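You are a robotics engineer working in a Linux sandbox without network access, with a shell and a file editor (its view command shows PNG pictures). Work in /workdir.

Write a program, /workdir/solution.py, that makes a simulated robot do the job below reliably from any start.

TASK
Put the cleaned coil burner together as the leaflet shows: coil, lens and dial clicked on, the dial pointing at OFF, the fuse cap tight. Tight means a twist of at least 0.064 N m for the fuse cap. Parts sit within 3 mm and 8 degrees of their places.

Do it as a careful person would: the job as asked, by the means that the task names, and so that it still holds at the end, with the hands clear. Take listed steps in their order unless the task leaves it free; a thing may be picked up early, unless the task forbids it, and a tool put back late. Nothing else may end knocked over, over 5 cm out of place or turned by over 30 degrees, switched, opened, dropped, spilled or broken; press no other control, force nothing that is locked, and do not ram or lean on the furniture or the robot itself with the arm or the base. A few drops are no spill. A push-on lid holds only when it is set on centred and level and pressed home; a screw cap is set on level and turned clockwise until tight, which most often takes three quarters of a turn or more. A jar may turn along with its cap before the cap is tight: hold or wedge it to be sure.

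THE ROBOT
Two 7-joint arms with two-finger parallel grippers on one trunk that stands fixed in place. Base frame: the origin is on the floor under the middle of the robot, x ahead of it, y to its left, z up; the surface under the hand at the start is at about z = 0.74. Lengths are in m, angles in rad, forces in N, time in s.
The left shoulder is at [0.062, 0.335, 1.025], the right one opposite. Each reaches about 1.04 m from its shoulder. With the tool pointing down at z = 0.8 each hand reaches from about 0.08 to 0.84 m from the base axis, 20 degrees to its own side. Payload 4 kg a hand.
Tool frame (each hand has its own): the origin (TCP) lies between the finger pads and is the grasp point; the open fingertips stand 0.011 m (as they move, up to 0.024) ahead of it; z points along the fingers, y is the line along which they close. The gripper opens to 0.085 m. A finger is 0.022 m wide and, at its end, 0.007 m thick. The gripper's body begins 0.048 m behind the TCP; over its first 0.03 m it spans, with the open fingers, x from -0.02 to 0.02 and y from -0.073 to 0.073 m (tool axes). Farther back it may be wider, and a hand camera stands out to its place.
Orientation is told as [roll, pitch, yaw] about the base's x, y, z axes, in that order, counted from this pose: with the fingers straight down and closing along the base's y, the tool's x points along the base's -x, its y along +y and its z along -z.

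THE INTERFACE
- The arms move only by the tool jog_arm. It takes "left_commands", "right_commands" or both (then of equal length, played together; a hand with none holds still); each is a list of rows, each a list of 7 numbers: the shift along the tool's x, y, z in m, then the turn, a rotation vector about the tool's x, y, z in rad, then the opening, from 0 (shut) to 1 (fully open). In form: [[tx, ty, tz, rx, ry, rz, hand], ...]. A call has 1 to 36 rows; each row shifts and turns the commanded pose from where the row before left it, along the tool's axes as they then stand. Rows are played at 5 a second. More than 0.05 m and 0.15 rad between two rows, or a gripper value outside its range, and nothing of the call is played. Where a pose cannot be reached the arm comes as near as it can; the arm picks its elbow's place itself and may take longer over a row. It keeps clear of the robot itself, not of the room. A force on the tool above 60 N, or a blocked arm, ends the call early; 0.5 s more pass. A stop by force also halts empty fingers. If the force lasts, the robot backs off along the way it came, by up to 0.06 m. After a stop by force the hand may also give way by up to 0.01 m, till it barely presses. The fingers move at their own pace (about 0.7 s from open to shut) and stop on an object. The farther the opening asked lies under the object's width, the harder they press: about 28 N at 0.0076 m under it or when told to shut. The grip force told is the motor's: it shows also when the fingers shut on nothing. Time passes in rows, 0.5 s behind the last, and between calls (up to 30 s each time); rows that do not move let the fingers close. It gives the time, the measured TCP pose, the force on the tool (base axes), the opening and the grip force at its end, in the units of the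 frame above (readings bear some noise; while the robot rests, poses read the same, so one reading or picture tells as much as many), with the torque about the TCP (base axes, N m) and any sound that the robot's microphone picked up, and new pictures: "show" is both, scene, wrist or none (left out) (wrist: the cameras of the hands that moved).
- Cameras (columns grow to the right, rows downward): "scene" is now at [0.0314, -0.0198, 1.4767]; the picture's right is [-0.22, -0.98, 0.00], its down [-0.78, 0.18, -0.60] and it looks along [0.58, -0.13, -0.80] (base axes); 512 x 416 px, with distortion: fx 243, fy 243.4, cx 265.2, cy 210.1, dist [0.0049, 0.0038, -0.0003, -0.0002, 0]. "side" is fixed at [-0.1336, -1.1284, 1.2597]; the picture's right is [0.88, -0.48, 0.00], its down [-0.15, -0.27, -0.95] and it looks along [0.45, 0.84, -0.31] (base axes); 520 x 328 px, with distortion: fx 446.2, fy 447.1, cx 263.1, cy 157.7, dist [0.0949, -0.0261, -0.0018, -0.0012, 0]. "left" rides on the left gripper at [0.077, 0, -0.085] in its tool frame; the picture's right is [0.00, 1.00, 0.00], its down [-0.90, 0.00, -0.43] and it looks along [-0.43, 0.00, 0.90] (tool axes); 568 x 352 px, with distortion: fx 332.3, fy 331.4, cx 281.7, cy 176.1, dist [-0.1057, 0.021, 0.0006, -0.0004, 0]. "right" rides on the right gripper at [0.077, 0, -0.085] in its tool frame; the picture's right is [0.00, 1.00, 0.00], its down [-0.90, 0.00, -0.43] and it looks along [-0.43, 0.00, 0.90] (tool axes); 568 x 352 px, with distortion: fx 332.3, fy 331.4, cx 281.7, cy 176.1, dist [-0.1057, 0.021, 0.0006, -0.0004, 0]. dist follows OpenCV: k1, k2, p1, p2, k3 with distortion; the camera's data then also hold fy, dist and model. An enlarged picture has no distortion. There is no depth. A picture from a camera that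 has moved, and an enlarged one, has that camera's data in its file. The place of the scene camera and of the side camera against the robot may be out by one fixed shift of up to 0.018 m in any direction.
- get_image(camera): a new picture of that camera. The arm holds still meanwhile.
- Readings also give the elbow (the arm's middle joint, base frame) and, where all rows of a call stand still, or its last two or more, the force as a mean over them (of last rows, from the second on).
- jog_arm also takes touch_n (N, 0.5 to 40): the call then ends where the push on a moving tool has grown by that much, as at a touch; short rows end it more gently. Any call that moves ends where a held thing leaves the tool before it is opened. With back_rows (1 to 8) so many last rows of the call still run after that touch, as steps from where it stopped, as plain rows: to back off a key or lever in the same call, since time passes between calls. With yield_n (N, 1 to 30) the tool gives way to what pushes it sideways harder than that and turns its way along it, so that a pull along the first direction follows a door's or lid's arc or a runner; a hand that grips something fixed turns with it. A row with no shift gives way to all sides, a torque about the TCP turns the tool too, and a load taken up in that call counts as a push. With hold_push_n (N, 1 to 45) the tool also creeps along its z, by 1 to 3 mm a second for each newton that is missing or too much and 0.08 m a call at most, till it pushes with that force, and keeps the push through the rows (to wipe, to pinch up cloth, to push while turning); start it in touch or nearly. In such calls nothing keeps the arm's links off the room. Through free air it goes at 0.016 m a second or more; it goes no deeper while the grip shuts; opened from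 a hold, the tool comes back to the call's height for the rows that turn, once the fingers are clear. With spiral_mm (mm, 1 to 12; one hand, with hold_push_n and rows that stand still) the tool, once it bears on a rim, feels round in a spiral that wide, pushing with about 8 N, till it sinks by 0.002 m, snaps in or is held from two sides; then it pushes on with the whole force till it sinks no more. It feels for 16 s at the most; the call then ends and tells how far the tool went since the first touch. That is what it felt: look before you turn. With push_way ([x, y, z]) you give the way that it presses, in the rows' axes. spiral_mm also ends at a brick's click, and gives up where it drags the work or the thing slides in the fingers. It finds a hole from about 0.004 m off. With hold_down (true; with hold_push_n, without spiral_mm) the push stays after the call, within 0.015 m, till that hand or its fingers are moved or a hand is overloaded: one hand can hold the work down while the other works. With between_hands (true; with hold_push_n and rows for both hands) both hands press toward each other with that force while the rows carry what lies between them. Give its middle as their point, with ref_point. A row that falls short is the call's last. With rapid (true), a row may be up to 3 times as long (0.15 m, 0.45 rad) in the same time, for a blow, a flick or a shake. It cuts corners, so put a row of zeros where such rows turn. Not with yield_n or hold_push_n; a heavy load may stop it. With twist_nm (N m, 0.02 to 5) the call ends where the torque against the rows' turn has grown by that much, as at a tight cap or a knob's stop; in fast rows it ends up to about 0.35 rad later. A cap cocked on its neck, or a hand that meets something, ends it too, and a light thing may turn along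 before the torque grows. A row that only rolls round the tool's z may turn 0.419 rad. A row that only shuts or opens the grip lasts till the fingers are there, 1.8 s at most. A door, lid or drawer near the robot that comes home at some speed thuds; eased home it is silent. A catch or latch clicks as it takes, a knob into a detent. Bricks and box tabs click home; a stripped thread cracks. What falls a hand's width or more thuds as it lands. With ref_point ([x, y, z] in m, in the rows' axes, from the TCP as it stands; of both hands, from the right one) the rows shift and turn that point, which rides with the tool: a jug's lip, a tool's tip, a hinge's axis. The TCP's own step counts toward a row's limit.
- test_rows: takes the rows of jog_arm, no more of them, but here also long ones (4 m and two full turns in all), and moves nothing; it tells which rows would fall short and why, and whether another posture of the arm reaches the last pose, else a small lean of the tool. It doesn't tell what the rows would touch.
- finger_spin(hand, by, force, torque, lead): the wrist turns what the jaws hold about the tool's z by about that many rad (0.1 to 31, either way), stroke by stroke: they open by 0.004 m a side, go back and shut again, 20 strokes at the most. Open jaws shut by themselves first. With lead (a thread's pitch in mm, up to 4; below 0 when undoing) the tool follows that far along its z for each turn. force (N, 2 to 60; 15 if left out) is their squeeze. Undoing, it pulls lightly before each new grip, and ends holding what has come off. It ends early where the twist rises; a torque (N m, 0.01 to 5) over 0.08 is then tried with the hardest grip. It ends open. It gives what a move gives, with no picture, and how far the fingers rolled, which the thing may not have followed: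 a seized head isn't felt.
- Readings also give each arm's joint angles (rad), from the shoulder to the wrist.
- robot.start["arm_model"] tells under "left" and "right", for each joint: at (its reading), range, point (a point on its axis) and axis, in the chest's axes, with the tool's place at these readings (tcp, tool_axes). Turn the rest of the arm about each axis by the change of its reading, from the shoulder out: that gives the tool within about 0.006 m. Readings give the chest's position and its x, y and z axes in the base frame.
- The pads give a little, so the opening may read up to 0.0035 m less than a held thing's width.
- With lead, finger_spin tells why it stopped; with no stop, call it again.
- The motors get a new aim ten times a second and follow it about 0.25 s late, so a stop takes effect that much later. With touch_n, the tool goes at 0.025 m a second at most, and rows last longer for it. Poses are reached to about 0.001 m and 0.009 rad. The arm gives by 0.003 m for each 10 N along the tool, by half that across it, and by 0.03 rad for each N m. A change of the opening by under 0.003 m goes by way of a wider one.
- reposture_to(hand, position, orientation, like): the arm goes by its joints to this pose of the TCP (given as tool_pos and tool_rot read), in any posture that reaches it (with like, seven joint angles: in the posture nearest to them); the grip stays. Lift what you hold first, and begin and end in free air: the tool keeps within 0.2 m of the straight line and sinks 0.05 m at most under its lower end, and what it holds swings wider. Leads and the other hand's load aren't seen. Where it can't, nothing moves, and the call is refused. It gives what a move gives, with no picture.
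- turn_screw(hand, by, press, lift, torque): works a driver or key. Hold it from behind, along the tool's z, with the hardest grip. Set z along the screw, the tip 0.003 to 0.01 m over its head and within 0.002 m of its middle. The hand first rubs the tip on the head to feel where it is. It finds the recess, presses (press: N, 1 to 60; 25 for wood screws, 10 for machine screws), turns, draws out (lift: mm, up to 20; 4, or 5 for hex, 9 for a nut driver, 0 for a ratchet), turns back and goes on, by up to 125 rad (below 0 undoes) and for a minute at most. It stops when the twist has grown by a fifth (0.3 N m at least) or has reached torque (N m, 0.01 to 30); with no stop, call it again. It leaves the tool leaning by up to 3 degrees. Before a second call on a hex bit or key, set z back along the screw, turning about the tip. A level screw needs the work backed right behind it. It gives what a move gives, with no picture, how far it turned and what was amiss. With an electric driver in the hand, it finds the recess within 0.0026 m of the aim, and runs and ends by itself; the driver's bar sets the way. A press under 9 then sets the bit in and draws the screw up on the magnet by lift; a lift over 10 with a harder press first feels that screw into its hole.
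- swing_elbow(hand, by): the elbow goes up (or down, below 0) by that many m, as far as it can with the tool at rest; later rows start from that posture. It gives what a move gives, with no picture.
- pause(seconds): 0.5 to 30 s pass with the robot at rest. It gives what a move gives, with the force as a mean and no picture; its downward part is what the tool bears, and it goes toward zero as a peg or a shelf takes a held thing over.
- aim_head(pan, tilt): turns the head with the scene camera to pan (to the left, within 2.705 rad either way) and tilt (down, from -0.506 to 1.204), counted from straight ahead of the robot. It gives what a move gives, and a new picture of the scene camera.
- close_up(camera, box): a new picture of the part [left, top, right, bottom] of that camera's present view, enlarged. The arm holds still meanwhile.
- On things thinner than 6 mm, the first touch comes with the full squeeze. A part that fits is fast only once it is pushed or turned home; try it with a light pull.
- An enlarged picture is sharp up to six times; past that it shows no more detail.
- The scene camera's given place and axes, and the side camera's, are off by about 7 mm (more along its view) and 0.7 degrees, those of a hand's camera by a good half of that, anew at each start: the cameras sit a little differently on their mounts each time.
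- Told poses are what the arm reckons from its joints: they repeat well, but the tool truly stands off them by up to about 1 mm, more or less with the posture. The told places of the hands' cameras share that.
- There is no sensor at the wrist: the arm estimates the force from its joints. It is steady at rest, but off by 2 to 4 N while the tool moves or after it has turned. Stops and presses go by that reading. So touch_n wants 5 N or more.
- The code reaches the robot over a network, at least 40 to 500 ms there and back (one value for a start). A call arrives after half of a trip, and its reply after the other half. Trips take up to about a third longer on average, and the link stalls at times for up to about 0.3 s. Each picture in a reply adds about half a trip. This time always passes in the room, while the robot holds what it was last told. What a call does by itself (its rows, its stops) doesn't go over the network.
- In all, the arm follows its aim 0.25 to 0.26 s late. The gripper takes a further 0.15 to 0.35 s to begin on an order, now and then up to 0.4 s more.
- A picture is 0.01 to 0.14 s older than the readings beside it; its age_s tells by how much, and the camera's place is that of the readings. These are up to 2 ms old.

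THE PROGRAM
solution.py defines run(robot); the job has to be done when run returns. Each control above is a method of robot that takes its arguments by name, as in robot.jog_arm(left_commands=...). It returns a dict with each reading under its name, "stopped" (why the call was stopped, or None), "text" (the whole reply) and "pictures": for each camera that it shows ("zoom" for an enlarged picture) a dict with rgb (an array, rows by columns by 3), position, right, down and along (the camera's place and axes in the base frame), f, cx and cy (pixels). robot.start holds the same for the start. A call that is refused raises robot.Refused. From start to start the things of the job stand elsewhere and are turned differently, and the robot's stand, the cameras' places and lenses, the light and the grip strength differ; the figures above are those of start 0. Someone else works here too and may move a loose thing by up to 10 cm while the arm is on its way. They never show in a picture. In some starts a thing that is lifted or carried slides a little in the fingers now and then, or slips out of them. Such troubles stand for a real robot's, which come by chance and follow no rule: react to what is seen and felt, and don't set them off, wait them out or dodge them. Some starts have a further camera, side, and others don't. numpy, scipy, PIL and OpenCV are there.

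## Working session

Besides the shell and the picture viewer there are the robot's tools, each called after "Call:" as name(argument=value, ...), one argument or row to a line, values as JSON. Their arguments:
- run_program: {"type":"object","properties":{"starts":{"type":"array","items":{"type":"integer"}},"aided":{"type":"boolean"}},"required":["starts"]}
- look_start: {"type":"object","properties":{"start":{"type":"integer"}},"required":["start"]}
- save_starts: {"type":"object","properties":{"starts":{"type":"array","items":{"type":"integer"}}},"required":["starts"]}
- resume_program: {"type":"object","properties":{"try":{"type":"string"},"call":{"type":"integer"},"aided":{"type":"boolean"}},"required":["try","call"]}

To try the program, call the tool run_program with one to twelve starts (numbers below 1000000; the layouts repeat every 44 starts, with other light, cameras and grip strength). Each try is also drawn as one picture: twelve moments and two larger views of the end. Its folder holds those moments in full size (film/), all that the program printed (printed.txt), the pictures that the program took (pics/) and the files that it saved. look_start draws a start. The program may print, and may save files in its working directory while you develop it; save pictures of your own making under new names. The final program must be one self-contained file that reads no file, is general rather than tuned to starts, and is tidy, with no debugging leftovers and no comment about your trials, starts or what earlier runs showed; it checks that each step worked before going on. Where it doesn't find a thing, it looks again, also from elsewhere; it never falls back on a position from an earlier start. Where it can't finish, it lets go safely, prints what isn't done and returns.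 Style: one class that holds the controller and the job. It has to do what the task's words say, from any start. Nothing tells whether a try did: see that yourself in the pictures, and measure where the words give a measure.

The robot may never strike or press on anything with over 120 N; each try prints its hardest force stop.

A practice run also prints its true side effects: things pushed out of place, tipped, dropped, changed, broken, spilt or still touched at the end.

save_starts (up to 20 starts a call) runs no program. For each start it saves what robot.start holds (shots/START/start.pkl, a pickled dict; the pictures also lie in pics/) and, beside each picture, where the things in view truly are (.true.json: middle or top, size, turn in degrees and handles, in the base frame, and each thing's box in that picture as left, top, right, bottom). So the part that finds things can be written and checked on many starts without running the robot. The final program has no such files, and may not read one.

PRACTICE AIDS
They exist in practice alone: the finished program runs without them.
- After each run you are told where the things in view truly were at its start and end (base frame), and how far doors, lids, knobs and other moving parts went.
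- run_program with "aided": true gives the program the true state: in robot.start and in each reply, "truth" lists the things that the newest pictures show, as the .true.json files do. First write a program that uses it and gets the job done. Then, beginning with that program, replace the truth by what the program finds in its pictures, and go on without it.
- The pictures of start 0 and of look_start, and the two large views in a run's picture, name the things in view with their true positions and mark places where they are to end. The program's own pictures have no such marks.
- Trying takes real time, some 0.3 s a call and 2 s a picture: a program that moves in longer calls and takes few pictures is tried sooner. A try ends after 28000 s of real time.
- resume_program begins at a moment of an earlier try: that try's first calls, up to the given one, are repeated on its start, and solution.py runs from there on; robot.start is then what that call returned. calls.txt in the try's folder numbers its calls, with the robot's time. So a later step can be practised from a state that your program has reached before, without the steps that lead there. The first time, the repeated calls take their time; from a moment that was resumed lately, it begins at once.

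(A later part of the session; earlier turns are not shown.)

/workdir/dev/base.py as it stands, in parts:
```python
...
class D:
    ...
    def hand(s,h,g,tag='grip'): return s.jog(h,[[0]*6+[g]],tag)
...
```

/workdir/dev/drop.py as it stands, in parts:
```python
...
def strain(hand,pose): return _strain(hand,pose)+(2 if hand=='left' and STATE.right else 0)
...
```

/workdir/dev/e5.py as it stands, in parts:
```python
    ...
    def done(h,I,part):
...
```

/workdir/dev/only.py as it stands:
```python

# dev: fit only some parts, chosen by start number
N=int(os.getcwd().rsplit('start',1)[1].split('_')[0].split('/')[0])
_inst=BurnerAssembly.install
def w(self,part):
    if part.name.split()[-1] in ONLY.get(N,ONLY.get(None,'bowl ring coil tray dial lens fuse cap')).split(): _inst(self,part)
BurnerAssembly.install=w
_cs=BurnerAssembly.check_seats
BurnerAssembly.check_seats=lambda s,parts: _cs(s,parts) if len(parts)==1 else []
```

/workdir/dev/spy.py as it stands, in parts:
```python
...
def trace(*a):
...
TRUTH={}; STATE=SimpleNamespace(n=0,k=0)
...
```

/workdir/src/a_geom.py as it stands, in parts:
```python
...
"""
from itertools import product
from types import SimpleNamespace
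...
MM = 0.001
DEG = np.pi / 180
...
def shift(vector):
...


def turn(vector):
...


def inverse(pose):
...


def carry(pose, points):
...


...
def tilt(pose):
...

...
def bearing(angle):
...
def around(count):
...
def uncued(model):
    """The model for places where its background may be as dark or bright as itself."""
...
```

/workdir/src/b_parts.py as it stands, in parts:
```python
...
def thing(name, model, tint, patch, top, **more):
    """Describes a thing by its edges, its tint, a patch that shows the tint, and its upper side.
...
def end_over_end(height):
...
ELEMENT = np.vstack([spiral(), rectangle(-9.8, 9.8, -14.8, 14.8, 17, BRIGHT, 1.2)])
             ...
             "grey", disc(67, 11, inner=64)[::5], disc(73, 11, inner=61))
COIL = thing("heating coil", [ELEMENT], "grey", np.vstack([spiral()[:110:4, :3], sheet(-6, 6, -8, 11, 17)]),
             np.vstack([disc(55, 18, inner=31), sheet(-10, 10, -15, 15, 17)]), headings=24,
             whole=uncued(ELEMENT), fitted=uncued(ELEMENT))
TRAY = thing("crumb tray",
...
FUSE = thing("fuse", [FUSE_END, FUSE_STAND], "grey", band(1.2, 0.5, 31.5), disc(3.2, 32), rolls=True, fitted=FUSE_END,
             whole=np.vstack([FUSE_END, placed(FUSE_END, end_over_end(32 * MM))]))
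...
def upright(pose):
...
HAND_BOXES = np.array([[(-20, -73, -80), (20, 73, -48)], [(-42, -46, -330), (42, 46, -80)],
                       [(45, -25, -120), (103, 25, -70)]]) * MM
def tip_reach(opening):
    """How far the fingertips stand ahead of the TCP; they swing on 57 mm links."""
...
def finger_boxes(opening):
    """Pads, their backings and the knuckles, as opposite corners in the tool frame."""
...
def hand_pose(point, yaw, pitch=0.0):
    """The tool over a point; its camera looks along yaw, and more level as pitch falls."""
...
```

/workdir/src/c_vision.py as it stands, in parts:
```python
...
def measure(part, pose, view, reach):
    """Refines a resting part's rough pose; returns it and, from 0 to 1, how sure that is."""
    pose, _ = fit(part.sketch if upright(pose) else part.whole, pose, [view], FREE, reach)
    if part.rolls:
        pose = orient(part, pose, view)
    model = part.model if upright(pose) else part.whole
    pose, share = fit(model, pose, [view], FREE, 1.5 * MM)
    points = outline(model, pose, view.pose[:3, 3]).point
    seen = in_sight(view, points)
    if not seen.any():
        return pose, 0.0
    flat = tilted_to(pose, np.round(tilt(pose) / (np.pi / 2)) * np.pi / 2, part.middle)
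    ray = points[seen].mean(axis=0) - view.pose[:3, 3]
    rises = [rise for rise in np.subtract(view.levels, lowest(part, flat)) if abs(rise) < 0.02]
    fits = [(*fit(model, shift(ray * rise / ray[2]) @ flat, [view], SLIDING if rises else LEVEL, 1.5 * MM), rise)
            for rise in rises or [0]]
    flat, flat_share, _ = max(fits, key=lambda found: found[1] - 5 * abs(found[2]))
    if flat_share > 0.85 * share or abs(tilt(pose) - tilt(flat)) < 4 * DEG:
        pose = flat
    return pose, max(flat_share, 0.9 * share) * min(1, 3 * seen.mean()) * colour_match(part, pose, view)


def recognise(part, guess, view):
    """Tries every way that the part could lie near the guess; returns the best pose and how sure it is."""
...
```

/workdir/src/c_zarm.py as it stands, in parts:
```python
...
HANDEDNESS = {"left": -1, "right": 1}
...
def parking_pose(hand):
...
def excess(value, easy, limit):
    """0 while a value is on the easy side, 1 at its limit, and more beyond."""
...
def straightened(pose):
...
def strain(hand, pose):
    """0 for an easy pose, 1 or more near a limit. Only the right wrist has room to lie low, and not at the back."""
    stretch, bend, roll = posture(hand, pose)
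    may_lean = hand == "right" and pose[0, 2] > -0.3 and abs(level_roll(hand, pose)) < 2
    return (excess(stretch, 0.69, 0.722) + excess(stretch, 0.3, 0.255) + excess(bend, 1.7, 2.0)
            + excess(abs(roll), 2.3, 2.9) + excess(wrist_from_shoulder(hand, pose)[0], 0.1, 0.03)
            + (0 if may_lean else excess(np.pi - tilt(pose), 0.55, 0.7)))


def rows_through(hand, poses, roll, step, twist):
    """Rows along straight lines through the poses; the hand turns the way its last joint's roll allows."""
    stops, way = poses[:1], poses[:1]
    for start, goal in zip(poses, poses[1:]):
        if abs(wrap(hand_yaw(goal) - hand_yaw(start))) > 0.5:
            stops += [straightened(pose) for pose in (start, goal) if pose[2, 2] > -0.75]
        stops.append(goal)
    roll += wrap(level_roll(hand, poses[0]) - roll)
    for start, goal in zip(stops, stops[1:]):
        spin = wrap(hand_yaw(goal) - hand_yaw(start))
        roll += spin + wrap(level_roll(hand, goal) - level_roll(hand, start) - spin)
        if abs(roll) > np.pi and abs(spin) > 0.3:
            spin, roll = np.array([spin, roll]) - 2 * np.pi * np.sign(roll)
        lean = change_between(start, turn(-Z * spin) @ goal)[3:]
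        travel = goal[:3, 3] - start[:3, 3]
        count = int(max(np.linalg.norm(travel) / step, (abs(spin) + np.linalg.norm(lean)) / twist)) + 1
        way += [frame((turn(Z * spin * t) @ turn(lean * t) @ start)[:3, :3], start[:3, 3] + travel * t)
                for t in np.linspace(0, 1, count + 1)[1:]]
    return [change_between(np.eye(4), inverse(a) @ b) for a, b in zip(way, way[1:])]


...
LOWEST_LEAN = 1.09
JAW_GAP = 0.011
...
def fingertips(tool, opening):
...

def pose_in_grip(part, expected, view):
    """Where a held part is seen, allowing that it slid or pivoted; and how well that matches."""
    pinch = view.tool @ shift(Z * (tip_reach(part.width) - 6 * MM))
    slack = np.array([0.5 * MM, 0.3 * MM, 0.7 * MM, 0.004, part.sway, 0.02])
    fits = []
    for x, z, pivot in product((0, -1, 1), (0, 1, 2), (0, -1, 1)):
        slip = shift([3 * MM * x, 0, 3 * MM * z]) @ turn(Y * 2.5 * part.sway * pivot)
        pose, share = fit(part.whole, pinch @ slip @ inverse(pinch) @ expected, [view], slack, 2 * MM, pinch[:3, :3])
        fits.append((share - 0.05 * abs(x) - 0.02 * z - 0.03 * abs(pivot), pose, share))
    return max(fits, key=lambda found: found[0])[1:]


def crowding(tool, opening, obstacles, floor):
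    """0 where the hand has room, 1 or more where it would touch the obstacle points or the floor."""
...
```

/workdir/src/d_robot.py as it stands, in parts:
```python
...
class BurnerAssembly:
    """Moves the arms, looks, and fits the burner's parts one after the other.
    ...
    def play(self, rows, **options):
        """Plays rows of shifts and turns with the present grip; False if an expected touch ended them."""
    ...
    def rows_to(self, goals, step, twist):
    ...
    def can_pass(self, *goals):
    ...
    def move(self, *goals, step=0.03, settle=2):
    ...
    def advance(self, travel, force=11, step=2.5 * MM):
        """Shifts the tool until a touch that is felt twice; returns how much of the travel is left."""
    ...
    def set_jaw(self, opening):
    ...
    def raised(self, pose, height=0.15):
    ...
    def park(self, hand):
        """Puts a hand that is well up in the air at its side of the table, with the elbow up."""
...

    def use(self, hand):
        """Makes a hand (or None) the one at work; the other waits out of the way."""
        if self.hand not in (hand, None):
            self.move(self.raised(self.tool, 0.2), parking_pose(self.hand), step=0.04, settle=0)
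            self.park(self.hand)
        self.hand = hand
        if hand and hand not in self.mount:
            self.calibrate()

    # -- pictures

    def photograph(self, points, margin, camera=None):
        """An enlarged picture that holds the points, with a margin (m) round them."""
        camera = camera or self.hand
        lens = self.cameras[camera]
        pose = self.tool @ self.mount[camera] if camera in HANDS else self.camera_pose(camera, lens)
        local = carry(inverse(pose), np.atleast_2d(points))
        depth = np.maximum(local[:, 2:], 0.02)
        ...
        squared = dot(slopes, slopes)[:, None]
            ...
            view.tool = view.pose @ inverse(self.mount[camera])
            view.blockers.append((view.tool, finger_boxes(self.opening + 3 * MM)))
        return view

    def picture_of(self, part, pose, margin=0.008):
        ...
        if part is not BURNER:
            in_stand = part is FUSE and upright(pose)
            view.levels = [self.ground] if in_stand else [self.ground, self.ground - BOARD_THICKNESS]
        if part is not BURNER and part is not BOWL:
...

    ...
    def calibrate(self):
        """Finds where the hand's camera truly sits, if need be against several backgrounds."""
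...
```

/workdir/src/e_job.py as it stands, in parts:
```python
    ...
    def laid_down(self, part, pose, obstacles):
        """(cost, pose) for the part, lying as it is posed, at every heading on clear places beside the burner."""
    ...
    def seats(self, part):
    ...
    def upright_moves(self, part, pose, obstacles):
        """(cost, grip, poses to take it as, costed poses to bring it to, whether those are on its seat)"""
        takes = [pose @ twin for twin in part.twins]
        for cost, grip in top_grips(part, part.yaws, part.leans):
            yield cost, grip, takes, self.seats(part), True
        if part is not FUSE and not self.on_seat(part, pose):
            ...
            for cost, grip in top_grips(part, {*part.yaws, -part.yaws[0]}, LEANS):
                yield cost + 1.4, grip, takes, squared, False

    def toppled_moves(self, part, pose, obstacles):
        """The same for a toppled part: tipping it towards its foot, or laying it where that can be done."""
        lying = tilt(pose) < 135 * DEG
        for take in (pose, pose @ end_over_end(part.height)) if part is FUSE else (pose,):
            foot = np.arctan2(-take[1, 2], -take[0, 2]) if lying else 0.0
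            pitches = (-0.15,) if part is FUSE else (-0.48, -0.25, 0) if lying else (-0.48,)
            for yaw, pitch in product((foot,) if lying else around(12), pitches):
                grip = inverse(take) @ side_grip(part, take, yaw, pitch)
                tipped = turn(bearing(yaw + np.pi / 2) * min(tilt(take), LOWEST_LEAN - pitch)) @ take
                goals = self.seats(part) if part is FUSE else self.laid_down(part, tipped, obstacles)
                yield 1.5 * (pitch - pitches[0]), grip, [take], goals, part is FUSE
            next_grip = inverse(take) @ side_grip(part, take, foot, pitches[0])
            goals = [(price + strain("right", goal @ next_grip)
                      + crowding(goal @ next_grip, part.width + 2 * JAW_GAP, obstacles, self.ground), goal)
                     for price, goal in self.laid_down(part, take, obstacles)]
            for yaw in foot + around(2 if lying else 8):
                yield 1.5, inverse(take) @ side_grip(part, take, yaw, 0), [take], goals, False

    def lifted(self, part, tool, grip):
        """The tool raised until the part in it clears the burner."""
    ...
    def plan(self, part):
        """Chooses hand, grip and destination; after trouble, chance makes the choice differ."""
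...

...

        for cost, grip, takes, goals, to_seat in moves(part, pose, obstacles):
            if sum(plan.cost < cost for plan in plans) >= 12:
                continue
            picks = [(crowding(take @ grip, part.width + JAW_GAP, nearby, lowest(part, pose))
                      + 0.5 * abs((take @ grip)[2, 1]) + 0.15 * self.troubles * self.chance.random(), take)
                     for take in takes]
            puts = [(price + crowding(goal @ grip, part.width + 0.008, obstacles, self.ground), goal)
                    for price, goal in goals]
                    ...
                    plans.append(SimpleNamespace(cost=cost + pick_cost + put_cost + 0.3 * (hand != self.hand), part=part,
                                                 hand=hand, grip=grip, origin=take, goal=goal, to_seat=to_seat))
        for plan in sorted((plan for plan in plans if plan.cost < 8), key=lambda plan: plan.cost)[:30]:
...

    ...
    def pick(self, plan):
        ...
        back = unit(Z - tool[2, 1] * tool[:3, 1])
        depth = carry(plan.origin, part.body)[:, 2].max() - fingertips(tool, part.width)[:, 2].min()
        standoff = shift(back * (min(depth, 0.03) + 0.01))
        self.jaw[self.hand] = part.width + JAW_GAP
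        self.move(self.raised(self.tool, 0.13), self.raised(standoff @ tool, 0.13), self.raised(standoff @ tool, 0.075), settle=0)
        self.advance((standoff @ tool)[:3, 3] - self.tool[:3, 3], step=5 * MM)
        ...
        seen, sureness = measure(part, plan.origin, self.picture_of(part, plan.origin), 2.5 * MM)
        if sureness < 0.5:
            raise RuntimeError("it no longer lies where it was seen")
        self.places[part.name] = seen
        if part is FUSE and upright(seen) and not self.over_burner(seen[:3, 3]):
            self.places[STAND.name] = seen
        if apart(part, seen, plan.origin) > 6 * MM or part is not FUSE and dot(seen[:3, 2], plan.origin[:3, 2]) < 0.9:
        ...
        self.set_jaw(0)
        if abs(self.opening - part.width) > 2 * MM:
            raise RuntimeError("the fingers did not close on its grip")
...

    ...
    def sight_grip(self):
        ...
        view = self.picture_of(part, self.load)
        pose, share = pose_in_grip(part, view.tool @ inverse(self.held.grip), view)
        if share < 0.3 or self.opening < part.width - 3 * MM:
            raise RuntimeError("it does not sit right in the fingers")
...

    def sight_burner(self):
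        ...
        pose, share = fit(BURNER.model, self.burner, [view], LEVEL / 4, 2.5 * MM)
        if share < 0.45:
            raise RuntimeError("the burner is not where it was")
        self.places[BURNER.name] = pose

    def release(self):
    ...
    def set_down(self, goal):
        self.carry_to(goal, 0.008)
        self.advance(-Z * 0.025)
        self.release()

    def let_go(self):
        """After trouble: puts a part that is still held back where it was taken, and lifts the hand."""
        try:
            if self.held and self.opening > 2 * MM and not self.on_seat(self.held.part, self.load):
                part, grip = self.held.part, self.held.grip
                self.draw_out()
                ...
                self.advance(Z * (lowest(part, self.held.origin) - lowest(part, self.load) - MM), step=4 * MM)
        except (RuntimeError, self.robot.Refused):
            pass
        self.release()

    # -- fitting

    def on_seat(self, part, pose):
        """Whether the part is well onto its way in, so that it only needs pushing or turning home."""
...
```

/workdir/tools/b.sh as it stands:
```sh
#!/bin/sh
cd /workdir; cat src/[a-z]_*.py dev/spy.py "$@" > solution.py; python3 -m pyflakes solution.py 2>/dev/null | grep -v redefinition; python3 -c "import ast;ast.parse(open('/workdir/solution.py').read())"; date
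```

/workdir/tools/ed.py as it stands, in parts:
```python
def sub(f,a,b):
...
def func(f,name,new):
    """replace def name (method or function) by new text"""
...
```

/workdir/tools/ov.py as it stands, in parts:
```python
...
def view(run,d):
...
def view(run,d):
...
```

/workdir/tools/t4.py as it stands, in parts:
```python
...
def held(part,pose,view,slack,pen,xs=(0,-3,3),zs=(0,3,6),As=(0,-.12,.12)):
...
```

View /workdir/v/a.png

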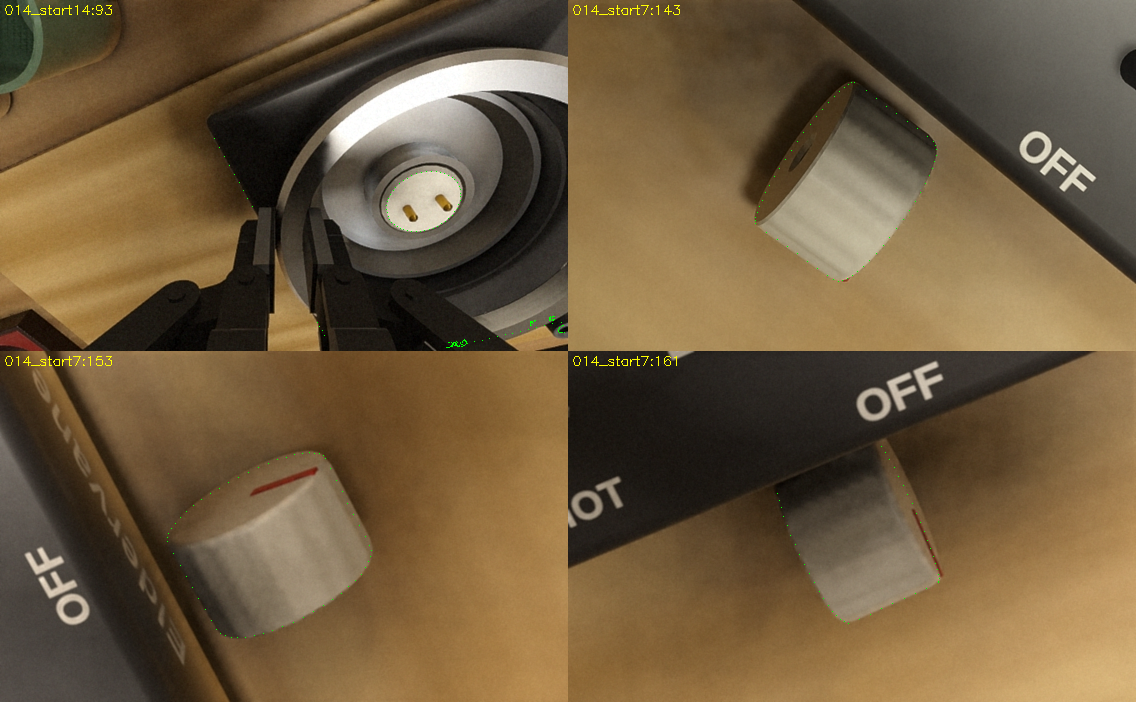

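```bash
cd /workdir && cat > /tmp/e6.py <<'EOF'
exec(open('/workdir/tools/ed.py').read())
sub('b','''COIL = thing("heating coil", [ELEMENT], "grey",''','''COIL = thing("heating coil", [uncued(ELEMENT)], "grey",''')
sub('b''',''', headings=24,
             whole=uncued(ELEMENT), fitted=uncued(ELEMENT))''',''', headings=24, sketch=ELEMENT)''')
sub('c','''or abs(tilt(pose) - tilt(flat)) < 4 * DEG:''','''or rises and abs(tilt(pose) - tilt(flat)) < 3.5 * DEG:''')
sub('d','''view.blockers.append((view.tool, finger_boxes(self.opening + 3 * MM)))''','''view.blockers.append((view.tool, np.concatenate([finger_boxes(self.opening + 3 * MM), HAND_BOXES[:1]])))''')
sub('d','''            in_stand = part is FUSE and upright(pose)
            view.levels = [self.ground] if in_stand else''','''            on_board = part is FUSE and upright(pose) or np.abs(carry(inverse(self.burner) @ pose, part.middle)).max() < 0.18
            view.levels = [self.ground] if on_board else''')
sub('e','''        if share < 0.45:
            raise RuntimeError("the burner is not where it was")''','''        if share < 0.3:
            raise RuntimeError("the burner is not where it was")''')
# retreat
func('d','use','''
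    def use(self, hand):
        """Makes a hand (or None) the one at work; the other waits out of the way."""
        if self.hand not in (hand, None):
            with suppress(RuntimeError):
                self.move(self.raised(self.tool, 0.2), step=0.04, settle=0)
                if self.can_pass(parking_pose(self.hand)):
                    self.move(parking_pose(self.hand), step=0.04, settle=0)
            self.park(self.hand)
        self.hand = hand
        if hand and hand not in self.mount:
            self.calibrate()
''')
sub('a','from itertools import product','from contextlib import suppress\nfrom itertools import product')
sub('z','''            stops += [straightened(pose) for pose in (start, goal) if pose[2, 2] > -0.75]''','''            stops += [shift(pose[:3, 2] * [-0.12, -0.12, 0]) @ straightened(pose)
                      for pose in (start, goal) if pose[2, 2] > -0.75]''')
sub('z','''            + (0 if may_lean''','''            + excess(HANDEDNESS[hand] * pose[1, 3], 0.05, 0.25) + (0 if may_lean''')
# widths
func('z','side_grip','''
def side_grip(part, pose, yaw, pitch, width):
    """A grip on a toppled part, with the fingers clear of the side that faces along yaw."""
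    tool, ahead = hand_pose(carry(pose, part.middle), yaw, pitch), bearing(yaw)
    body, tips = carry(pose, part.body), fingertips(tool, width)
    margin = np.clip(np.ptp(body @ ahead) - 22 * MM, 1.5 * MM, 10 * MM if width == part.width else 5 * MM)
    forward = (body @ ahead).max() - margin - (tips @ ahead).max()
    return inverse(pose) @ shift(ahead * forward + Z * (body[:, 2].min() + 0.7 * MM - tips[:, 2].min())) @ tool
''')
sub('z','''def pose_in_grip(part, expected, view):''','''def pose_in_grip(part, width, expected, view):''')
sub('z','''shift(Z * (tip_reach(part.width) - 6 * MM))
    slack''','''shift(Z * (tip_reach(width) - 6 * MM))
    slack''')
sub('e','''(cost, grip, poses to take it as,''','''(cost, grip, its width, poses to take it as,''')
sub('e','yield cost, grip, takes, self.seats','yield cost, grip, part.width, takes, self.seats')
sub('e','yield cost + 1.4, grip, takes','yield cost + 1.4, grip, part.width, takes')
func('e','toppled_moves','''
    def toppled_moves(self, part, pose, obstacles):
        """The same for a toppled part: tipping it towards its foot, or laying it where that can be done."""
        lying, width = tilt(pose) < 135 * DEG, part.width
        for take in (pose, pose @ end_over_end(part.height)) if part is FUSE else (pose,):
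            foot = np.arctan2(-take[1, 2], -take[0, 2]) if lying else 0.0
            pitches = (-0.15,) if part is FUSE else (-0.48, -0.25, 0) if lying else (-0.48,)
            for yaw, pitch in product((foot,) if lying else around(12), pitches):
                tipped = turn(bearing(yaw + np.pi / 2) * min(tilt(take), LOWEST_LEAN - pitch)) @ take
                goals = self.seats(part) if part is FUSE else self.laid_down(part, tipped, obstacles)
                yield pitch - pitches[0], side_grip(part, take, yaw, pitch, width), width, [take], goals, part is FUSE
            next_grip = side_grip(part, take, foot, pitches[0], width)
            goals = [(price + strain("right", goal @ next_grip)
                      + crowding(goal @ next_grip, width + 2 * JAW_GAP, obstacles, self.ground), goal)
                     for price, goal in self.laid_down(part, take, obstacles)]
            for angle, pitch in product(around(4 if lying else 8), (0, -0.25)):
                span = part.height if lying and abs(np.sin(angle)) > 0.5 else width
                yield 2 - pitch + (span != width) / 2, side_grip(part, take, foot + angle, pitch, span), span, [take], goals, False
''')
sub('e','for cost, grip, takes, goals, to_seat in moves','for cost, grip, width, takes, goals, to_seat in moves')
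sub('e','crowding(take @ grip, part.width + JAW_GAP','crowding(take @ grip, width + JAW_GAP')
sub('e','crowding(goal @ grip, part.width + 0.008','crowding(goal @ grip, width + 0.008')
sub('e','hand=hand, grip=grip, origin','hand=hand, grip=grip, width=width, origin')
sub('e','fingertips(tool, part.width)[:, 2].min()\n        standoff','fingertips(tool, plan.width)[:, 2].min()\n        standoff')
sub('e','''        self.jaw[self.hand] = part.width + JAW_GAP
        self.move(self.raised(self.tool, 0.13)''','''        self.jaw[self.hand] = plan.width + JAW_GAP
        self.move(self.raised(self.tool, 0.13)''')
sub('e','abs(self.opening - part.width) > 2 * MM','abs(self.opening - plan.width) > 2 * MM')
sub('e','''pose_in_grip(part, view.tool @ inverse(self.held.grip), view)''','''pose_in_grip(part, self.held.width, view.tool @ inverse(self.held.grip), view)''')
sub('e','self.opening < part.width - 3 * MM','self.opening < self.held.width - 3 * MM')
sub('e','''        if sureness < 0.5:
            raise RuntimeError("it no longer''','''        if sureness < 0.5:
            seen, sureness = recognise(part, plan.origin, self.picture_of(part, plan.origin, 0.02))
            sureness *= 0.8
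        if sureness < 0.5:
            raise RuntimeError("it no longer''')
sub('e','''        self.advance(-Z * 0.025)
        self.release()
''','''        self.advance(-Z * 0.025)
        self.release()
        if tilt(self.tool) < 140 * DEG:
            self.use(None)
''')
sub('e','''        except (RuntimeError, self.robot.Refused):
            pass
        self.release()
''','''        except (RuntimeError, self.robot.Refused):
            pass
        try:
            self.release()
        except RuntimeError:
            self.use(None)
''')
sub('e','''        """After trouble: puts a part that is still held back where it was taken, and lifts the hand."""
''','''        """After trouble: puts a part that is still held back where it was taken, and lifts the hand."""
        if self.hand is None:
            return
''')
EOF
python3 /tmp/e6.py; tools/b.sh; export OMP_NUM_THREADS=1; python3 tools/t8.py '01[1234]*' coil; grep "REC.*coil" runs/012_start2/trace.txt | head -5;  python3 tools/v1.py $(grep "REC.*coil" runs/012_start2/trace.txt | sed -n '5p;6p' | awk '{print "012_start2:"$2}')
```

```text
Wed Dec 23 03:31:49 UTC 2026
('heating coil', 'hover') 11 [0.85 0.85 0.94] false 0 []
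('heating coil', 'rec') 11 [0.92 0.92 0.96] false 8 [0.43 0.43 0.46]
  REC 29 heating coil [475.3 -211.9 750.0 h73.1 t0.0] 0.94 err(0.7 -0.7 -0.5 t0 h-1) 1.0s
  REC 48 heating coil [474.1 -211.7 749.9 h72.9 t0.0] 0.95 err(0.6 -0.5 -0.6 t0 h-0) 0.3s
  REC 72 heating coil [475.6 -210.5 749.9 h72.5 t0.0] 0.95 err(1.0 -0.3 -0.6 t0 h-1) 0.3s
  REC 91 heating coil [474.9 -210.5 749.9 h71.4 t0.0] 0.95 err(1.3 -0.4 -0.6 t0 h-1) 0.5s
  REC 110 heating coil [474.3 -211.1 750.1 h70.9 t0.0] 0.94 err(0.6 -1.0 -0.4 t0 h-0) 0.5s
```

```bash
cd /workdir && cat >> dev/drop.py <<'EOF'
# slip: each part once, at a random moment of its carry
_carry2=BurnerAssembly.carry_to; RNG=np.random.default_rng(N+SEED); SLIPPED=set()
def w(self,goal,height):
    part,grip=self.held.part,self.held.grip
    if part.name.split()[-1] not in SLIP.get(N,'') or part.name in SLIPPED: return _carry2(self,goal,height)
    SLIPPED.add(part.name)
    rows=self.rows_to([self.lifted(part,self.tool,grip),self.lifted(part,goal@grip,grip)],.02,.14)
    k=int(len(rows)*RNG.uniform(.3,1.05)); self.play(rows[:k]); self.set_jaw(self.opening+.005); self.set_jaw(0)
    trace('  DROPPED',part.name,k,len(rows))
    raise RuntimeError('slipped on purpose')
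BurnerAssembly.carry_to=w
EOF
cat > dev/cfg.py <<'EOF'
ONLY={7:'bowl ring dial lens fuse'}
DROP={7:{'dial':[(-.16,.02,.012,1.3)],'lens':[(-.15,.05,.015,1.3)],'fuse':[(-.135,-.075,.03,.45)]}}
ALL='bowl ring coil tray dial lens fuse cap'
SLIP={4:ALL,6:ALL,8:ALL,11:ALL}; SEED=0
EOF
tools/b.sh dev/cfg.py dev/only.py dev/drop.py
```

```text
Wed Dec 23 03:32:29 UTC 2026
```

Call:
run_program(
  starts=[7,4,6,8,11],
  aided=true,
)

```text
start 7: the program ran to its end; ended at 792 s after 411 calls; force stops 0; side effects: none; picture: runs/015_start7/film.png
truly, at the start (base frame, m): drip bowl middle [0.432, 0.266, 0.759], turned -18.0 degrees; trim ring middle [0.621, 0.254, 0.755], turned -90.0 degrees; fuse middle [0.431, -0.081, 0.766], turned -90.0 degrees; crumb tray middle [0.476, -0.214, 0.762], turned -22.0 degrees; heating coil middle [0.661, -0.173, 0.76], turned -117.0 degrees; heat dial middle [0.452, 0.057, 0.76], turned 37.0 degrees; lamp lens middle [0.424, 0.153, 0.757], turned 14.0 degrees; fuse cap middle [0.417, -0.004, 0.763], turned -15.0 degrees; tamari flask middle [0.416, -0.355, 0.756], turned -87.0 degrees; mirin flask middle [0.491, -0.355, 0.756], turned -94.0 degrees; coil burner middle [0.602, 0.054, 0.784], turned -90.0 degrees; dinner tray middle [0.494, 0.534, 0.749], turned -90.0 degrees; starch packet middle [0.571, -0.353, 0.758], turned -85.0 degrees; bamboo board middle [0.551, 0.054, 0.752], turned -90.0 degrees; sesame tin middle [0.656, -0.31, 0.759], turned -82.0 degrees; white cruet middle [0.766, 0.269, 0.778], turned -50.0 degrees
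truly, at the end (base frame, m): drip bowl middle [0.626, 0.054, 0.787], turned -39.0 degrees; trim ring middle [0.625, 0.055, 0.805], turned -112.0 degrees; fuse middle [0.431, -0.081, 0.766], turned -90.0 degrees; crumb tray middle [0.477, -0.214, 0.762], turned -22.0 degrees; heating coil middle [0.661, -0.173, 0.76], turned -117.0 degrees; heat dial middle [0.5, -0.116, 0.765], turned 27.0 degrees; lamp lens middle [0.424, 0.153, 0.757], turned 14.0 degrees; fuse cap middle [0.417, -0.004, 0.763], turned -15.0 degrees; tamari flask middle [0.416, -0.355, 0.756], turned -87.0 degrees; mirin flask middle [0.491, -0.355, 0.756], turned -94.0 degrees; brown carton left bottom flap middle [0.436, -0.525, 0.748], turned to 0.0 degrees (shut 90.0, open 0.0); dinner tray middle [0.494, 0.534, 0.749], turned -90.0 degrees; starch packet middle [0.571, -0.353, 0.758], turned -85.0 degrees; brown carton front bottom flap middle [0.432, -0.555, 0.742], turned to 0.0 degrees (shut 90.0, open 0.0); brown carton left wall middle [0.516, -0.525, 0.748], turned to 2.0 degrees (shut 90.0, open 0.0); brown carton middle [0.516, -0.555, 0.742], turned -90.0 degrees
truly, parts that move: brown carton left bottom flap turns from 90 (shut) to 0 (open) degrees: 0 at the start, 0 to 0 on the way, 0 at the end; brown carton front bottom flap turns from 90 (shut) to 0 (open) degrees: 0 at the start, 0 to 0 on the way, 0 at the end; brown carton left wall turns from 90 (shut) to 0 (open) degrees: 2 at the start, 2 to 2 on the way, 2 at the end; brown carton left top flap turns from 90 (shut) to 0 (open) degrees: 0 at the start, 0 to 0 on the way, 0 at the end
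The heat dial: dropped on purpose.
The heat dial: it no longer lies where it was seen.
The heat dial: it no longer lies where it was seen.
The heat dial: it no longer lies where it was seen.
Stopped: no way was found to fit the heat dial.
Not fitted: heating coil, crumb tray, heat dial, lamp lens, fuse, fuse cap.

start 4: the program ran to its end; ended at 1468 s after 682 calls; force stops 0; side effects: none; picture: runs/015_start4/film.png
truly, at the start (base frame, m): drip bowl middle [0.309, 0.304, 0.759], turned 113.0 degrees; trim ring middle [0.493, 0.274, 0.755], turned -91.0 degrees; fuse middle [0.281, -0.081, 0.766], turned -90.0 degrees; crumb tray middle [0.315, -0.221, 0.762], turned -164.0 degrees; heating coil middle [0.475, -0.194, 0.76], turned -73.0 degrees; heat dial middle [0.261, 0.048, 0.76], turned 21.0 degrees; lamp lens middle [0.411, 0.159, 0.757], turned 56.0 degrees; fuse cap middle [0.336, -0.055, 0.763], turned 106.0 degrees; coil burner middle [0.452, 0.054, 0.784], turned -90.0 degrees; yellow shaker middle [0.611, 0.339, 0.766], turned -90.0 degrees; white cruet middle [0.616, 0.269, 0.778], turned -50.0 degrees; green teacup middle [0.624, 0.189, 0.773], turned -90.0 degrees; blue napkin middle [0.544, 0.504, 0.761], its own corners [[0.491, 0.618, 0.741], [0.535, 0.514, 0.741], [0.585, 0.408, 0.741], [0.589, 0.56, 0.742]], 21% lying open; bamboo board middle [0.401, 0.054, 0.752], turned -90.0 degrees; dinner tray middle [0.344, 0.534, 0.749], turned -90.0 degrees; sesame tin middle [0.506, -0.31, 0.759], turned -82.0 degrees
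truly, at the end (base frame, m): drip bowl middle [0.477, 0.055, 0.787], turned 91.0 degrees; trim ring middle [0.477, 0.053, 0.805], turned -121.0 degrees; fuse middle [0.375, 0.001, 0.816], turned 53.0 degrees; crumb tray middle [0.476, 0.021, 0.773], turned -90.0 degrees; heating coil middle [0.474, 0.053, 0.808], turned -90.0 degrees; heat dial middle [0.375, 0.054, 0.811], turned -90.0 degrees; lamp lens middle [0.375, 0.108, 0.808], turned 44.0 degrees; fuse cap middle [0.375, 0.0, 0.823], turned 104.0 degrees; mirin flask middle [0.341, -0.355, 0.756], turned -94.0 degrees; starch packet middle [0.421, -0.353, 0.758], turned -85.0 degrees; tamari flask middle [0.266, -0.356, 0.756], turned -87.0 degrees; ginger tin middle [0.511, -0.39, 0.76], turned -102.0 degrees; sesame tin middle [0.506, -0.31, 0.759], turned -82.0 degrees; dinner tray middle [0.344, 0.534, 0.749], turned -90.0 degrees; brown carton left wall middle [0.366, -0.525, 0.748], turned to 2.0 degrees (shut 90.0, open 0.0); brown carton left bottom flap middle [0.286, -0.525, 0.748], turned to 0.0 degrees (shut 90.0, open 0.0)
truly, parts that move: brown carton left wall turns from 90 (shut) to 0 (open) degrees: 2 at the start, 2 to 2 on the way, 2 at the end; brown carton left bottom flap turns from 90 (shut) to 0 (open) degrees: 0 at the start, 0 to 0 on the way, 0 at the end; brown carton front bottom flap turns from 90 (shut) to 0 (open) degrees: 0 at the start, 0 to 0 on the way, 0 at the end; brown carton left top flap turns from 90 (shut) to 0 (open) degrees: 0 at the start, 0 to 0 on the way, 0 at the end
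The drip bowl: slipped on purpose.
The drip bowl: it no longer lies where it was seen.
The trim ring: slipped on purpose.
The heating coil: it no longer lies where it was seen.
The heating coil: slipped on purpose.
The crumb tray: slipped on purpose.
The crumb tray: the fingers met something on their way down.
The crumb tray: the fingers met something on their way down.
The crumb tray: the fingers met something on their way down.
The heat dial: slipped on purpose.
The lamp lens: slipped on purpose.
The fuse: slipped on purpose.
The fuse cap: slipped on purpose.
The burner is assembled.

start 6: the program ran to its end; ended at 998 s after 608 calls; force stops 1, the hardest at 62 N; side effects: none; picture: runs/015_start6/film.png
truly, at the start (base frame, m): drip bowl middle [0.283, 0.233, 0.759], turned -141.0 degrees; trim ring middle [0.459, 0.189, 0.755], turned -80.0 degrees; fuse middle [0.281, -0.131, 0.766], turned -90.0 degrees; crumb tray middle [0.328, -0.257, 0.762], turned 43.0 degrees; heating coil middle [0.492, -0.229, 0.76], turned -140.0 degrees; heat dial middle [0.248, 0.018, 0.76], turned 125.0 degrees; lamp lens middle [0.332, 0.111, 0.757], turned 40.0 degrees; fuse cap middle [0.287, -0.05, 0.763], turned 135.0 degrees; sesame tin middle [0.506, -0.36, 0.759], turned -82.0 degrees; white cruet middle [0.616, 0.219, 0.778], turned -50.0 degrees; yellow shaker middle [0.611, 0.289, 0.766], turned -90.0 degrees; starch packet middle [0.421, -0.403, 0.758], turned -85.0 degrees; ginger tin middle [0.511, -0.44, 0.76], turned -102.0 degrees; green teacup middle [0.624, 0.139, 0.773], turned -90.0 degrees; mirin flask middle [0.341, -0.405, 0.756], turned -94.0 degrees; blue napkin middle [0.544, 0.454, 0.761], its own corners [[0.491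, 0.568, 0.741], [0.535, 0.464, 0.741], [0.585, 0.358, 0.741], [0.589, 0.51, 0.742]], 21% lying open
truly, at the end (base frame, m): drip bowl middle [0.477, 0.006, 0.787], turned -159.0 degrees; trim ring middle [0.476, 0.006, 0.805], turned -107.0 degrees; fuse middle [0.376, -0.05, 0.816], turned -95.0 degrees; crumb tray middle [0.476, -0.028, 0.773], turned -90.0 degrees; heating coil middle [0.474, 0.004, 0.808], turned -90.0 degrees; heat dial middle [0.375, 0.004, 0.811], turned -91.0 degrees; lamp lens middle [0.375, 0.058, 0.808], turned 55.0 degrees; fuse cap middle [0.375, -0.05, 0.823], turned 118.0 degrees; mirin flask middle [0.341, -0.405, 0.756], turned -94.0 degrees; starch packet middle [0.421, -0.403, 0.758], turned -85.0 degrees; tamari flask middle [0.266, -0.405, 0.756], turned -87.0 degrees; dinner tray middle [0.344, 0.484, 0.749], turned -90.0 degrees; sesame tin middle [0.506, -0.36, 0.759], turned -82.0 degrees; ginger tin middle [0.511, -0.44, 0.76], turned -102.0 degrees; blue napkin middle [0.544, 0.454, 0.761], its own corners [[0.491, 0.568, 0.741], [0.535, 0.464, 0.741], [0.585, 0.358, 0.741], [0.589, 0.51, 0.742]], 21% lying open; brown carton left wall middle [0.366, -0.575, 0.748], turned to 2.0 degrees (shut 90.0, open 0.0)
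truly, parts that move: brown carton left wall turns from 90 (shut) to 0 (open) degrees: 2 at the start, 2 to 2 on the way, 2 at the end
The drip bowl: slipped on purpose.
The trim ring: slipped on purpose.
The heating coil: slipped on purpose.
The heating coil: it no longer lies where it was seen.
The crumb tray: slipped on purpose.
The heat dial: slipped on purpose.
The lamp lens: slipped on purpose.
The fuse: slipped on purpose.
The fuse: it no longer lies where it was seen.
The fuse: stopped in row 4 (right hand): the force on the tool passed its limit at 62 N (the readings are from after the stop); the commanded pose is now the measured one.
The fuse cap: slipped on purpose.
The burner is assembled.

start 8: the program ran to its end; ended at 985 s after 572 calls; force stops 0; side effects: none; picture: runs/015_start8/film.png
truly, at the start (base frame, m): drip bowl middle [0.302, 0.281, 0.759], turned 71.0 degrees; trim ring middle [0.487, 0.252, 0.755], turned -82.0 degrees; fuse middle [0.281, -0.081, 0.766], turned -90.0 degrees; crumb tray middle [0.252, -0.183, 0.762], turned 121.0 degrees; heating coil middle [0.479, -0.11, 0.76], turned -167.0 degrees; heat dial middle [0.283, 0.054, 0.76], turned -35.0 degrees; lamp lens middle [0.205, 0.198, 0.747], turned 155.0 degrees; fuse cap middle [0.21, 0.02, 0.753], turned 32.0 degrees; coil burner middle [0.452, 0.054, 0.784], turned -90.0 degrees; white cruet middle [0.616, 0.269, 0.778], turned -50.0 degrees; bamboo board middle [0.401, 0.054, 0.752], turned -90.0 degrees; yellow shaker middle [0.611, 0.339, 0.766], turned -90.0 degrees; green teacup middle [0.624, 0.189, 0.773], turned -90.0 degrees; blue napkin middle [0.544, 0.504, 0.761], its own corners [[0.491, 0.618, 0.741], [0.535, 0.514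, 0.741], [0.585, 0.408, 0.741], [0.589, 0.56, 0.742]], 21% lying open; dinner tray middle [0.344, 0.534, 0.749], turned -90.0 degrees; sesame tin middle [0.506, -0.31, 0.759], turned -82.0 degrees
truly, at the end (base frame, m): drip bowl middle [0.477, 0.062, 0.787], turned 64.0 degrees; trim ring middle [0.475, 0.063, 0.805], turned -104.0 degrees; crumb tray middle [0.474, 0.029, 0.773], turned -90.0 degrees; heating coil middle [0.474, 0.062, 0.808], turned -90.0 degrees; heat dial middle [0.375, 0.063, 0.811], turned -90.0 degrees; lamp lens middle [0.375, 0.117, 0.808], turned 170.0 degrees; fuse cap middle [0.21, 0.02, 0.753], turned 32.0 degrees; mirin flask middle [0.341, -0.355, 0.756], turned -94.0 degrees; starch packet middle [0.421, -0.353, 0.758], turned -85.0 degrees; tamari flask middle [0.266, -0.355, 0.756], turned -87.0 degrees; ginger tin middle [0.511, -0.39, 0.76], turned -102.0 degrees; sesame tin middle [0.506, -0.31, 0.759], turned -82.0 degrees; dinner tray middle [0.344, 0.534, 0.749], turned -90.0 degrees; brown carton left wall middle [0.366, -0.525, 0.748], turned to 2.0 degrees (shut 90.0, open 0.0); brown carton left bottom flap middle [0.286, -0.525, 0.748], turned to 0.0 degrees (shut 90.0, open 0.0); brown carton left top flap middle [0.446, -0.525, 0.748], turned to 0.0 degrees (shut 90.0, open 0.0)
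truly, parts that move: brown carton left wall turns from 90 (shut) to 0 (open) degrees: 2 at the start, 2 to 2 on the way, 2 at the end; brown carton left bottom flap turns from 90 (shut) to 0 (open) degrees: 0 at the start, 0 to 0 on the way, 0 at the end; brown carton left top flap turns from 90 (shut) to 0 (open) degrees: 0 at the start, 0 to 0 on the way, 0 at the end
The drip bowl: slipped on purpose.
The trim ring: slipped on purpose.
The heating coil: slipped on purpose.
The crumb tray: slipped on purpose.
The heat dial: slipped on purpose.
The heat dial: the fingers met something on their way down.
The lamp lens: slipped on purpose.
The fuse: slipped on purpose.
Stopped: the fuse is nowhere to be seen.
Not fitted: fuse, fuse cap.

start 11: the program ran to its end; ended at 837 s after 454 calls; force stops 0; side effects: none; picture: runs/015_start11/film.png
truly, at the start (base frame, m): drip bowl middle [0.361, 0.201, 0.759], turned 20.0 degrees; trim ring middle [0.574, 0.175, 0.755], turned -107.0 degrees; fuse middle [0.381, -0.181, 0.766], turned -90.0 degrees; crumb tray middle [0.456, -0.278, 0.762], turned -90.0 degrees; heating coil middle [0.616, -0.225, 0.76], turned -69.0 degrees; heat dial middle [0.314, -0.061, 0.75], turned 21.0 degrees; lamp lens middle [0.316, -0.015, 0.747], turned 79.0 degrees; fuse cap middle [0.315, -0.165, 0.753], turned 71.0 degrees; white cruet middle [0.716, 0.169, 0.778], turned -50.0 degrees; coil burner middle [0.552, -0.046, 0.784], turned -90.0 degrees; yellow shaker middle [0.711, 0.239, 0.766], turned -90.0 degrees; green teacup middle [0.724, 0.089, 0.773], turned -90.0 degrees; bamboo board middle [0.501, -0.046, 0.752], turned -90.0 degrees; mirin flask middle [0.441, -0.455, 0.756], turned -94.0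 degrees; starch packet middle [0.521, -0.453, 0.758], turned -85.0 degrees; sesame tin middle [0.606, -0.41, 0.759], turned -82.0 degrees
truly, at the end (base frame, m): drip bowl middle [0.577, -0.022, 0.787], turned 15.0 degrees; trim ring middle [0.576, -0.021, 0.805], turned -118.0 degrees; fuse middle [0.476, -0.076, 0.816], turned -97.0 degrees; crumb tray middle [0.576, -0.054, 0.773], turned -89.0 degrees; heating coil middle [0.575, -0.022, 0.808], turned -89.0 degrees; heat dial middle [0.476, -0.022, 0.811], turned -78.0 degrees; lamp lens middle [0.475, 0.032, 0.808], turned 52.0 degrees; fuse cap middle [0.476, -0.076, 0.823], turned 78.0 degrees; tamari flask middle [0.366, -0.455, 0.756], turned -87.0 degrees; mirin flask middle [0.441, -0.455, 0.756], turned -94.0 degrees; dinner tray middle [0.444, 0.434, 0.749], turned -90.0 degrees; starch packet middle [0.521, -0.453, 0.758], turned -85.0 degrees; sesame tin middle [0.606, -0.41, 0.759], turned -82.0 degrees; brown carton left bottom flap middle [0.386, -0.625, 0.748], turned to 0.0 degrees (shut 90.0, open 0.0); ginger tin middle [0.611, -0.49, 0.76], turned -102.0 degrees; brown carton left wall middle [0.466, -0.625, 0.748], turned to 2.0 degrees (shut 90.0, open 0.0)
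truly, parts that move: brown carton left bottom flap turns from 90 (shut) to 0 (open) degrees: 0 at the start, 0 to 0 on the way, 0 at the end; brown carton left wall turns from 90 (shut) to 0 (open) degrees: 2 at the start, 2 to 2 on the way, 2 at the end; brown carton left top flap turns from 90 (shut) to 0 (open) degrees: 0 at the start, 0 to 0 on the way, 0 at the end
The drip bowl: slipped on purpose.
The trim ring: slipped on purpose.
The heating coil: slipped on purpose.
The crumb tray: slipped on purpose.
The crumb tray: it sticks in its slot.
The heat dial: slipped on purpose.
The lamp lens: slipped on purpose.
The fuse: slipped on purpose.
The fuse cap: slipped on purpose.
The burner is assembled.
```

```bash
cd /workdir && cat > tools/g.sh <<'EOF'
#!/bin/sh
# g.sh run part [tags] : tagged lines of one part
awk '/^[0-9]/{n=$1} /^  /{print n,$0}' runs/$1/trace.txt | grep -E "^[0-9]+ +(${3:-REC|HOVER|PLAN|PRINT|GRIP|LOWERED|SITS|DROPPED|TRUTH})" | grep -E "$2" | sed -E 's/ +/ /g; s/TRUTH/T/; s/, /,/g; s/(REC|HOVER|GRIP|SITS) [0-9]+/\1/; s/ [0-9.]+s$//; s/(heat|heating|crumb|lamp|drip|trim) //' | cut -c1-${W:-150}
EOF
chmod +x tools/g.sh; tools/g.sh 015_start11 "dial" | tail -32; echo; tools/g.sh 015_start11 "tray|PUSH|TRUTH coil b" "PLAN|PRINT|GRIP|PUSH|TRUTH coil b|SITS"; echo;  tools/g.sh 015_start8 "tray|PUSH|TRUTH coil b" "PLAN|PRINT|GRIP|PUSH|TRUTH coil b|SITS"
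```

```text
264 REC dial [314.2 -61.5 739.2 h110.6 t0.0] 0.94 err(0.2 -0.5 -1.0 t0 h-0)
265 PLAN dial right cost 0.59 seat True yaw -0.03 tilt 0.22 yaw -1.96 tilt 0.22
269 HOVER dial 0.84 t0 err(0.5 -0.0 -1.0 t0 h-0)
272 T dial [0.336,-0.054,0.84] 5.0 0 [0.83,0.85]
273 T dial [0.327,-0.054,0.756] -3.0 28 [0.74,0.773]
275 DROPPED dial 7 19
275 LOWERED dial [-215.6 -33.3 80.5 h94.9 t0.3] snap False
275 PRINT The dial: slipped on purpose.
283 REC dial [330.6 -54.2 747.2 h87.1 t28.2] 0.80 err(-1.0 -0.2 -0.2 t28 h0)
284 PLAN dial right cost 0.54 seat True yaw -1.64 tilt 0.52 yaw -3.14 tilt 0.22
288 HOVER dial 0.78 t28 err(0.4 -0.7 0.7 t28 h-1)
291 T dial [0.474,-0.021,0.839] -78.0 1 [0.829,0.85]
293 GRIP dial 0.44/0.44 [0.0,-0.0,-0.0,0.0,0.0,-0.0] err(-1.3 0.4 0.5 t1 h-12)
293 T dial [0.474,-0.021,0.828] -78.0 1 [0.817,0.838]
297 GRIP dial 0.44/0.44 [0.0,-0.0,-0.0,-0.0,0.0,-0.0] err(-1.4 0.6 -0.4 t1 h-12)
297 T dial [0.475,-0.02,0.821] -78.0 1 [0.811,0.831]
298 T dial [0.475,-0.021,0.811] -78.0 0 [0.801,0.821]
299 LOWERED dial [-76.5 -0.4 50.9 h-0.1 t0.3] snap True
304 SITS dial True 0.72 [0.2 0.1 0.6 h0.5 t0.3] seat err(-0.4 -0.0 -0.7 t0 h-12)

178 PLAN tray right cost 0.01 seat True yaw -1.57 tilt 0.00 yaw -1.57 tilt 0.00
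187 PRINT The tray: slipped on purpose.
196 PLAN tray right cost 0.15 seat True yaw -1.57 tilt 0.00 yaw -1.57 tilt 0.00
205 GRIP tray 0.89/0.89 [0.0,-0.1,0.2,-0.4,12.7,-0.5] err(-0.0 -1.5 -1.0 t0 h-0)
208 GRIP tray 0.81/0.86 [-0.5,0.1,0.9,0.0,15.5,-0.5] err(-0.6 -1.1 -0.3 t1 h0)
212 T coil burner [0.552,-0.042,0.784] -90.0 0 [0.75,0.818]
213 T coil burner [0.552,-0.038,0.784] -90.0 0 [0.75,0.818]
215 PUSH 24 ok True slid [0.56 7.49 0. ] 0.68 [24.0 -200.1 13.8 h0.3 t0.9] err(-0.1 -1.4 -0.8 t2 h0)
216 T coil burner [0.552,-0.036,0.784] -90.0 0 [0.75,0.818]
217 T coil burner [0.552,-0.02,0.784] -90.0 0 [0.75,0.818]
219 PUSH 45 ok False slid [ 0.35 18.32 -0. ] 0.68 [23.3 -199.8 14.3 h0.6 t1.0] err(0.3 -1.9 -1.3 t2 h-1)
219 PRINT The tray: it sticks in its slot.
231 PLAN tray right cost 0.17 seat True yaw -1.57 tilt 0.00 yaw -1.57 tilt 0.00
240 GRIP tray 0.87/0.87 [0.3,-0.1,0.4,-0.0,8.9,-3.0] err(0.2 -0.9 -0.2 t0 h0)
243 GRIP tray 0.79/0.81 [-0.1,-0.1,0.2,0.9,3.8,0.3] err(-0.3 -0.4 -0.6 t1 h0)
247 PUSH 24 ok True slid [ 0.24 0.08 -0. ] 0.69 [24.1 -187.1 13.4 h0.2 t0.4] err(-0.1 -0.7 -0.0 t1 h0)
250 PUSH 32 ok True slid [ 0.28 0.13 -0. ] 0.68 [23.7 -155.5 13.8 h0.2 t0.4] err(-0.7 -0.2 -0.7 t1 h0)
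253 PUSH 36 ok True slid [ 0.28 0.11 -0. ] 0.71 [23.9 -120.2 14.2 h0.2 t0.4] err(-0.6 -0.9 -0.3 t1 h0)
256 PUSH 32 ok True slid [ 0.19 0.13 -0. ] 0.72 [23.6 -90.7 14.0 h0.0 t0.3] err(0.1 -1.3 -0.7 t1 h0)
261 SITS tray True 1.00 [-0.6 -0.5 -0.4 h0.3 t0.5] seat err(-0.2 0.7 -0.6 t0 h0)

167 PLAN tray right cost 0.35 seat True yaw 2.12 tilt 0.22 yaw -1.57 tilt 0.22
176 PRINT The tray: slipped on purpose.
193 PLAN tray right cost 0.05 seat True yaw -2.14 tilt 0.00 yaw -1.57 tilt 0.00
203 GRIP tray 0.82/0.82 [0.3,0.0,0.0,0.2,12.4,2.4] err(0.1 -0.0 0.9 t0 h-0)
206 GRIP tray 0.80/0.80 [0.1,0.0,-0.1,0.1,-0.5,-0.2] err(0.3 -0.1 0.6 t0 h-0)
210 T coil burner [0.452,0.06,0.784] -90.0 0 [0.75,0.818]
211 T coil burner [0.452,0.063,0.784] -90.0 0 [0.75,0.818]
213 PUSH 24 ok False slid [-0.26 9.06 -0. ] 0.83 [23.8 -203.4 13.3 h0.1 t0.7] err(-0.3 0.1 0.3 t1 h0)
215 GRIP tray 0.83/0.83 [-0.1,0.0,0.0,0.2,1.0,0.2] err(-0.2 -0.4 0.9 t0 h-0)
220 PUSH 24 ok True slid [ 0.15 -0.11 0. ] 0.85 [23.6 -188.2 15.2 h0.1 t0.1] err(0.5 -0.8 0.8 t1 h0)
223 PUSH 33 ok True slid [ 0.01 -0.24 0. ] 0.81 [23.5 -154.8 15.8 h-0.1 t0.0] err(0.4 -0.3 0.4 t1 h-0)
226 PUSH 35 ok True slid [0.11 0.12 0. ] 0.82 [23.6 -119.6 15.7 h0.1 t0.1] err(0.4 -0.2 0.2 t1 h0)
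229 PUSH 31 ok True slid [-0.11 -0.13 0. ] 0.78 [23.4 -89.9 15.2 h0.1 t0.1] err(0.2 -0.5 0.7 t1 h0)
234 SITS tray True 1.00 [-1.4 -0.7 -0.1 h-0.1 t0.3] seat err(1.6 1.4 0.3 t0 h0)
```

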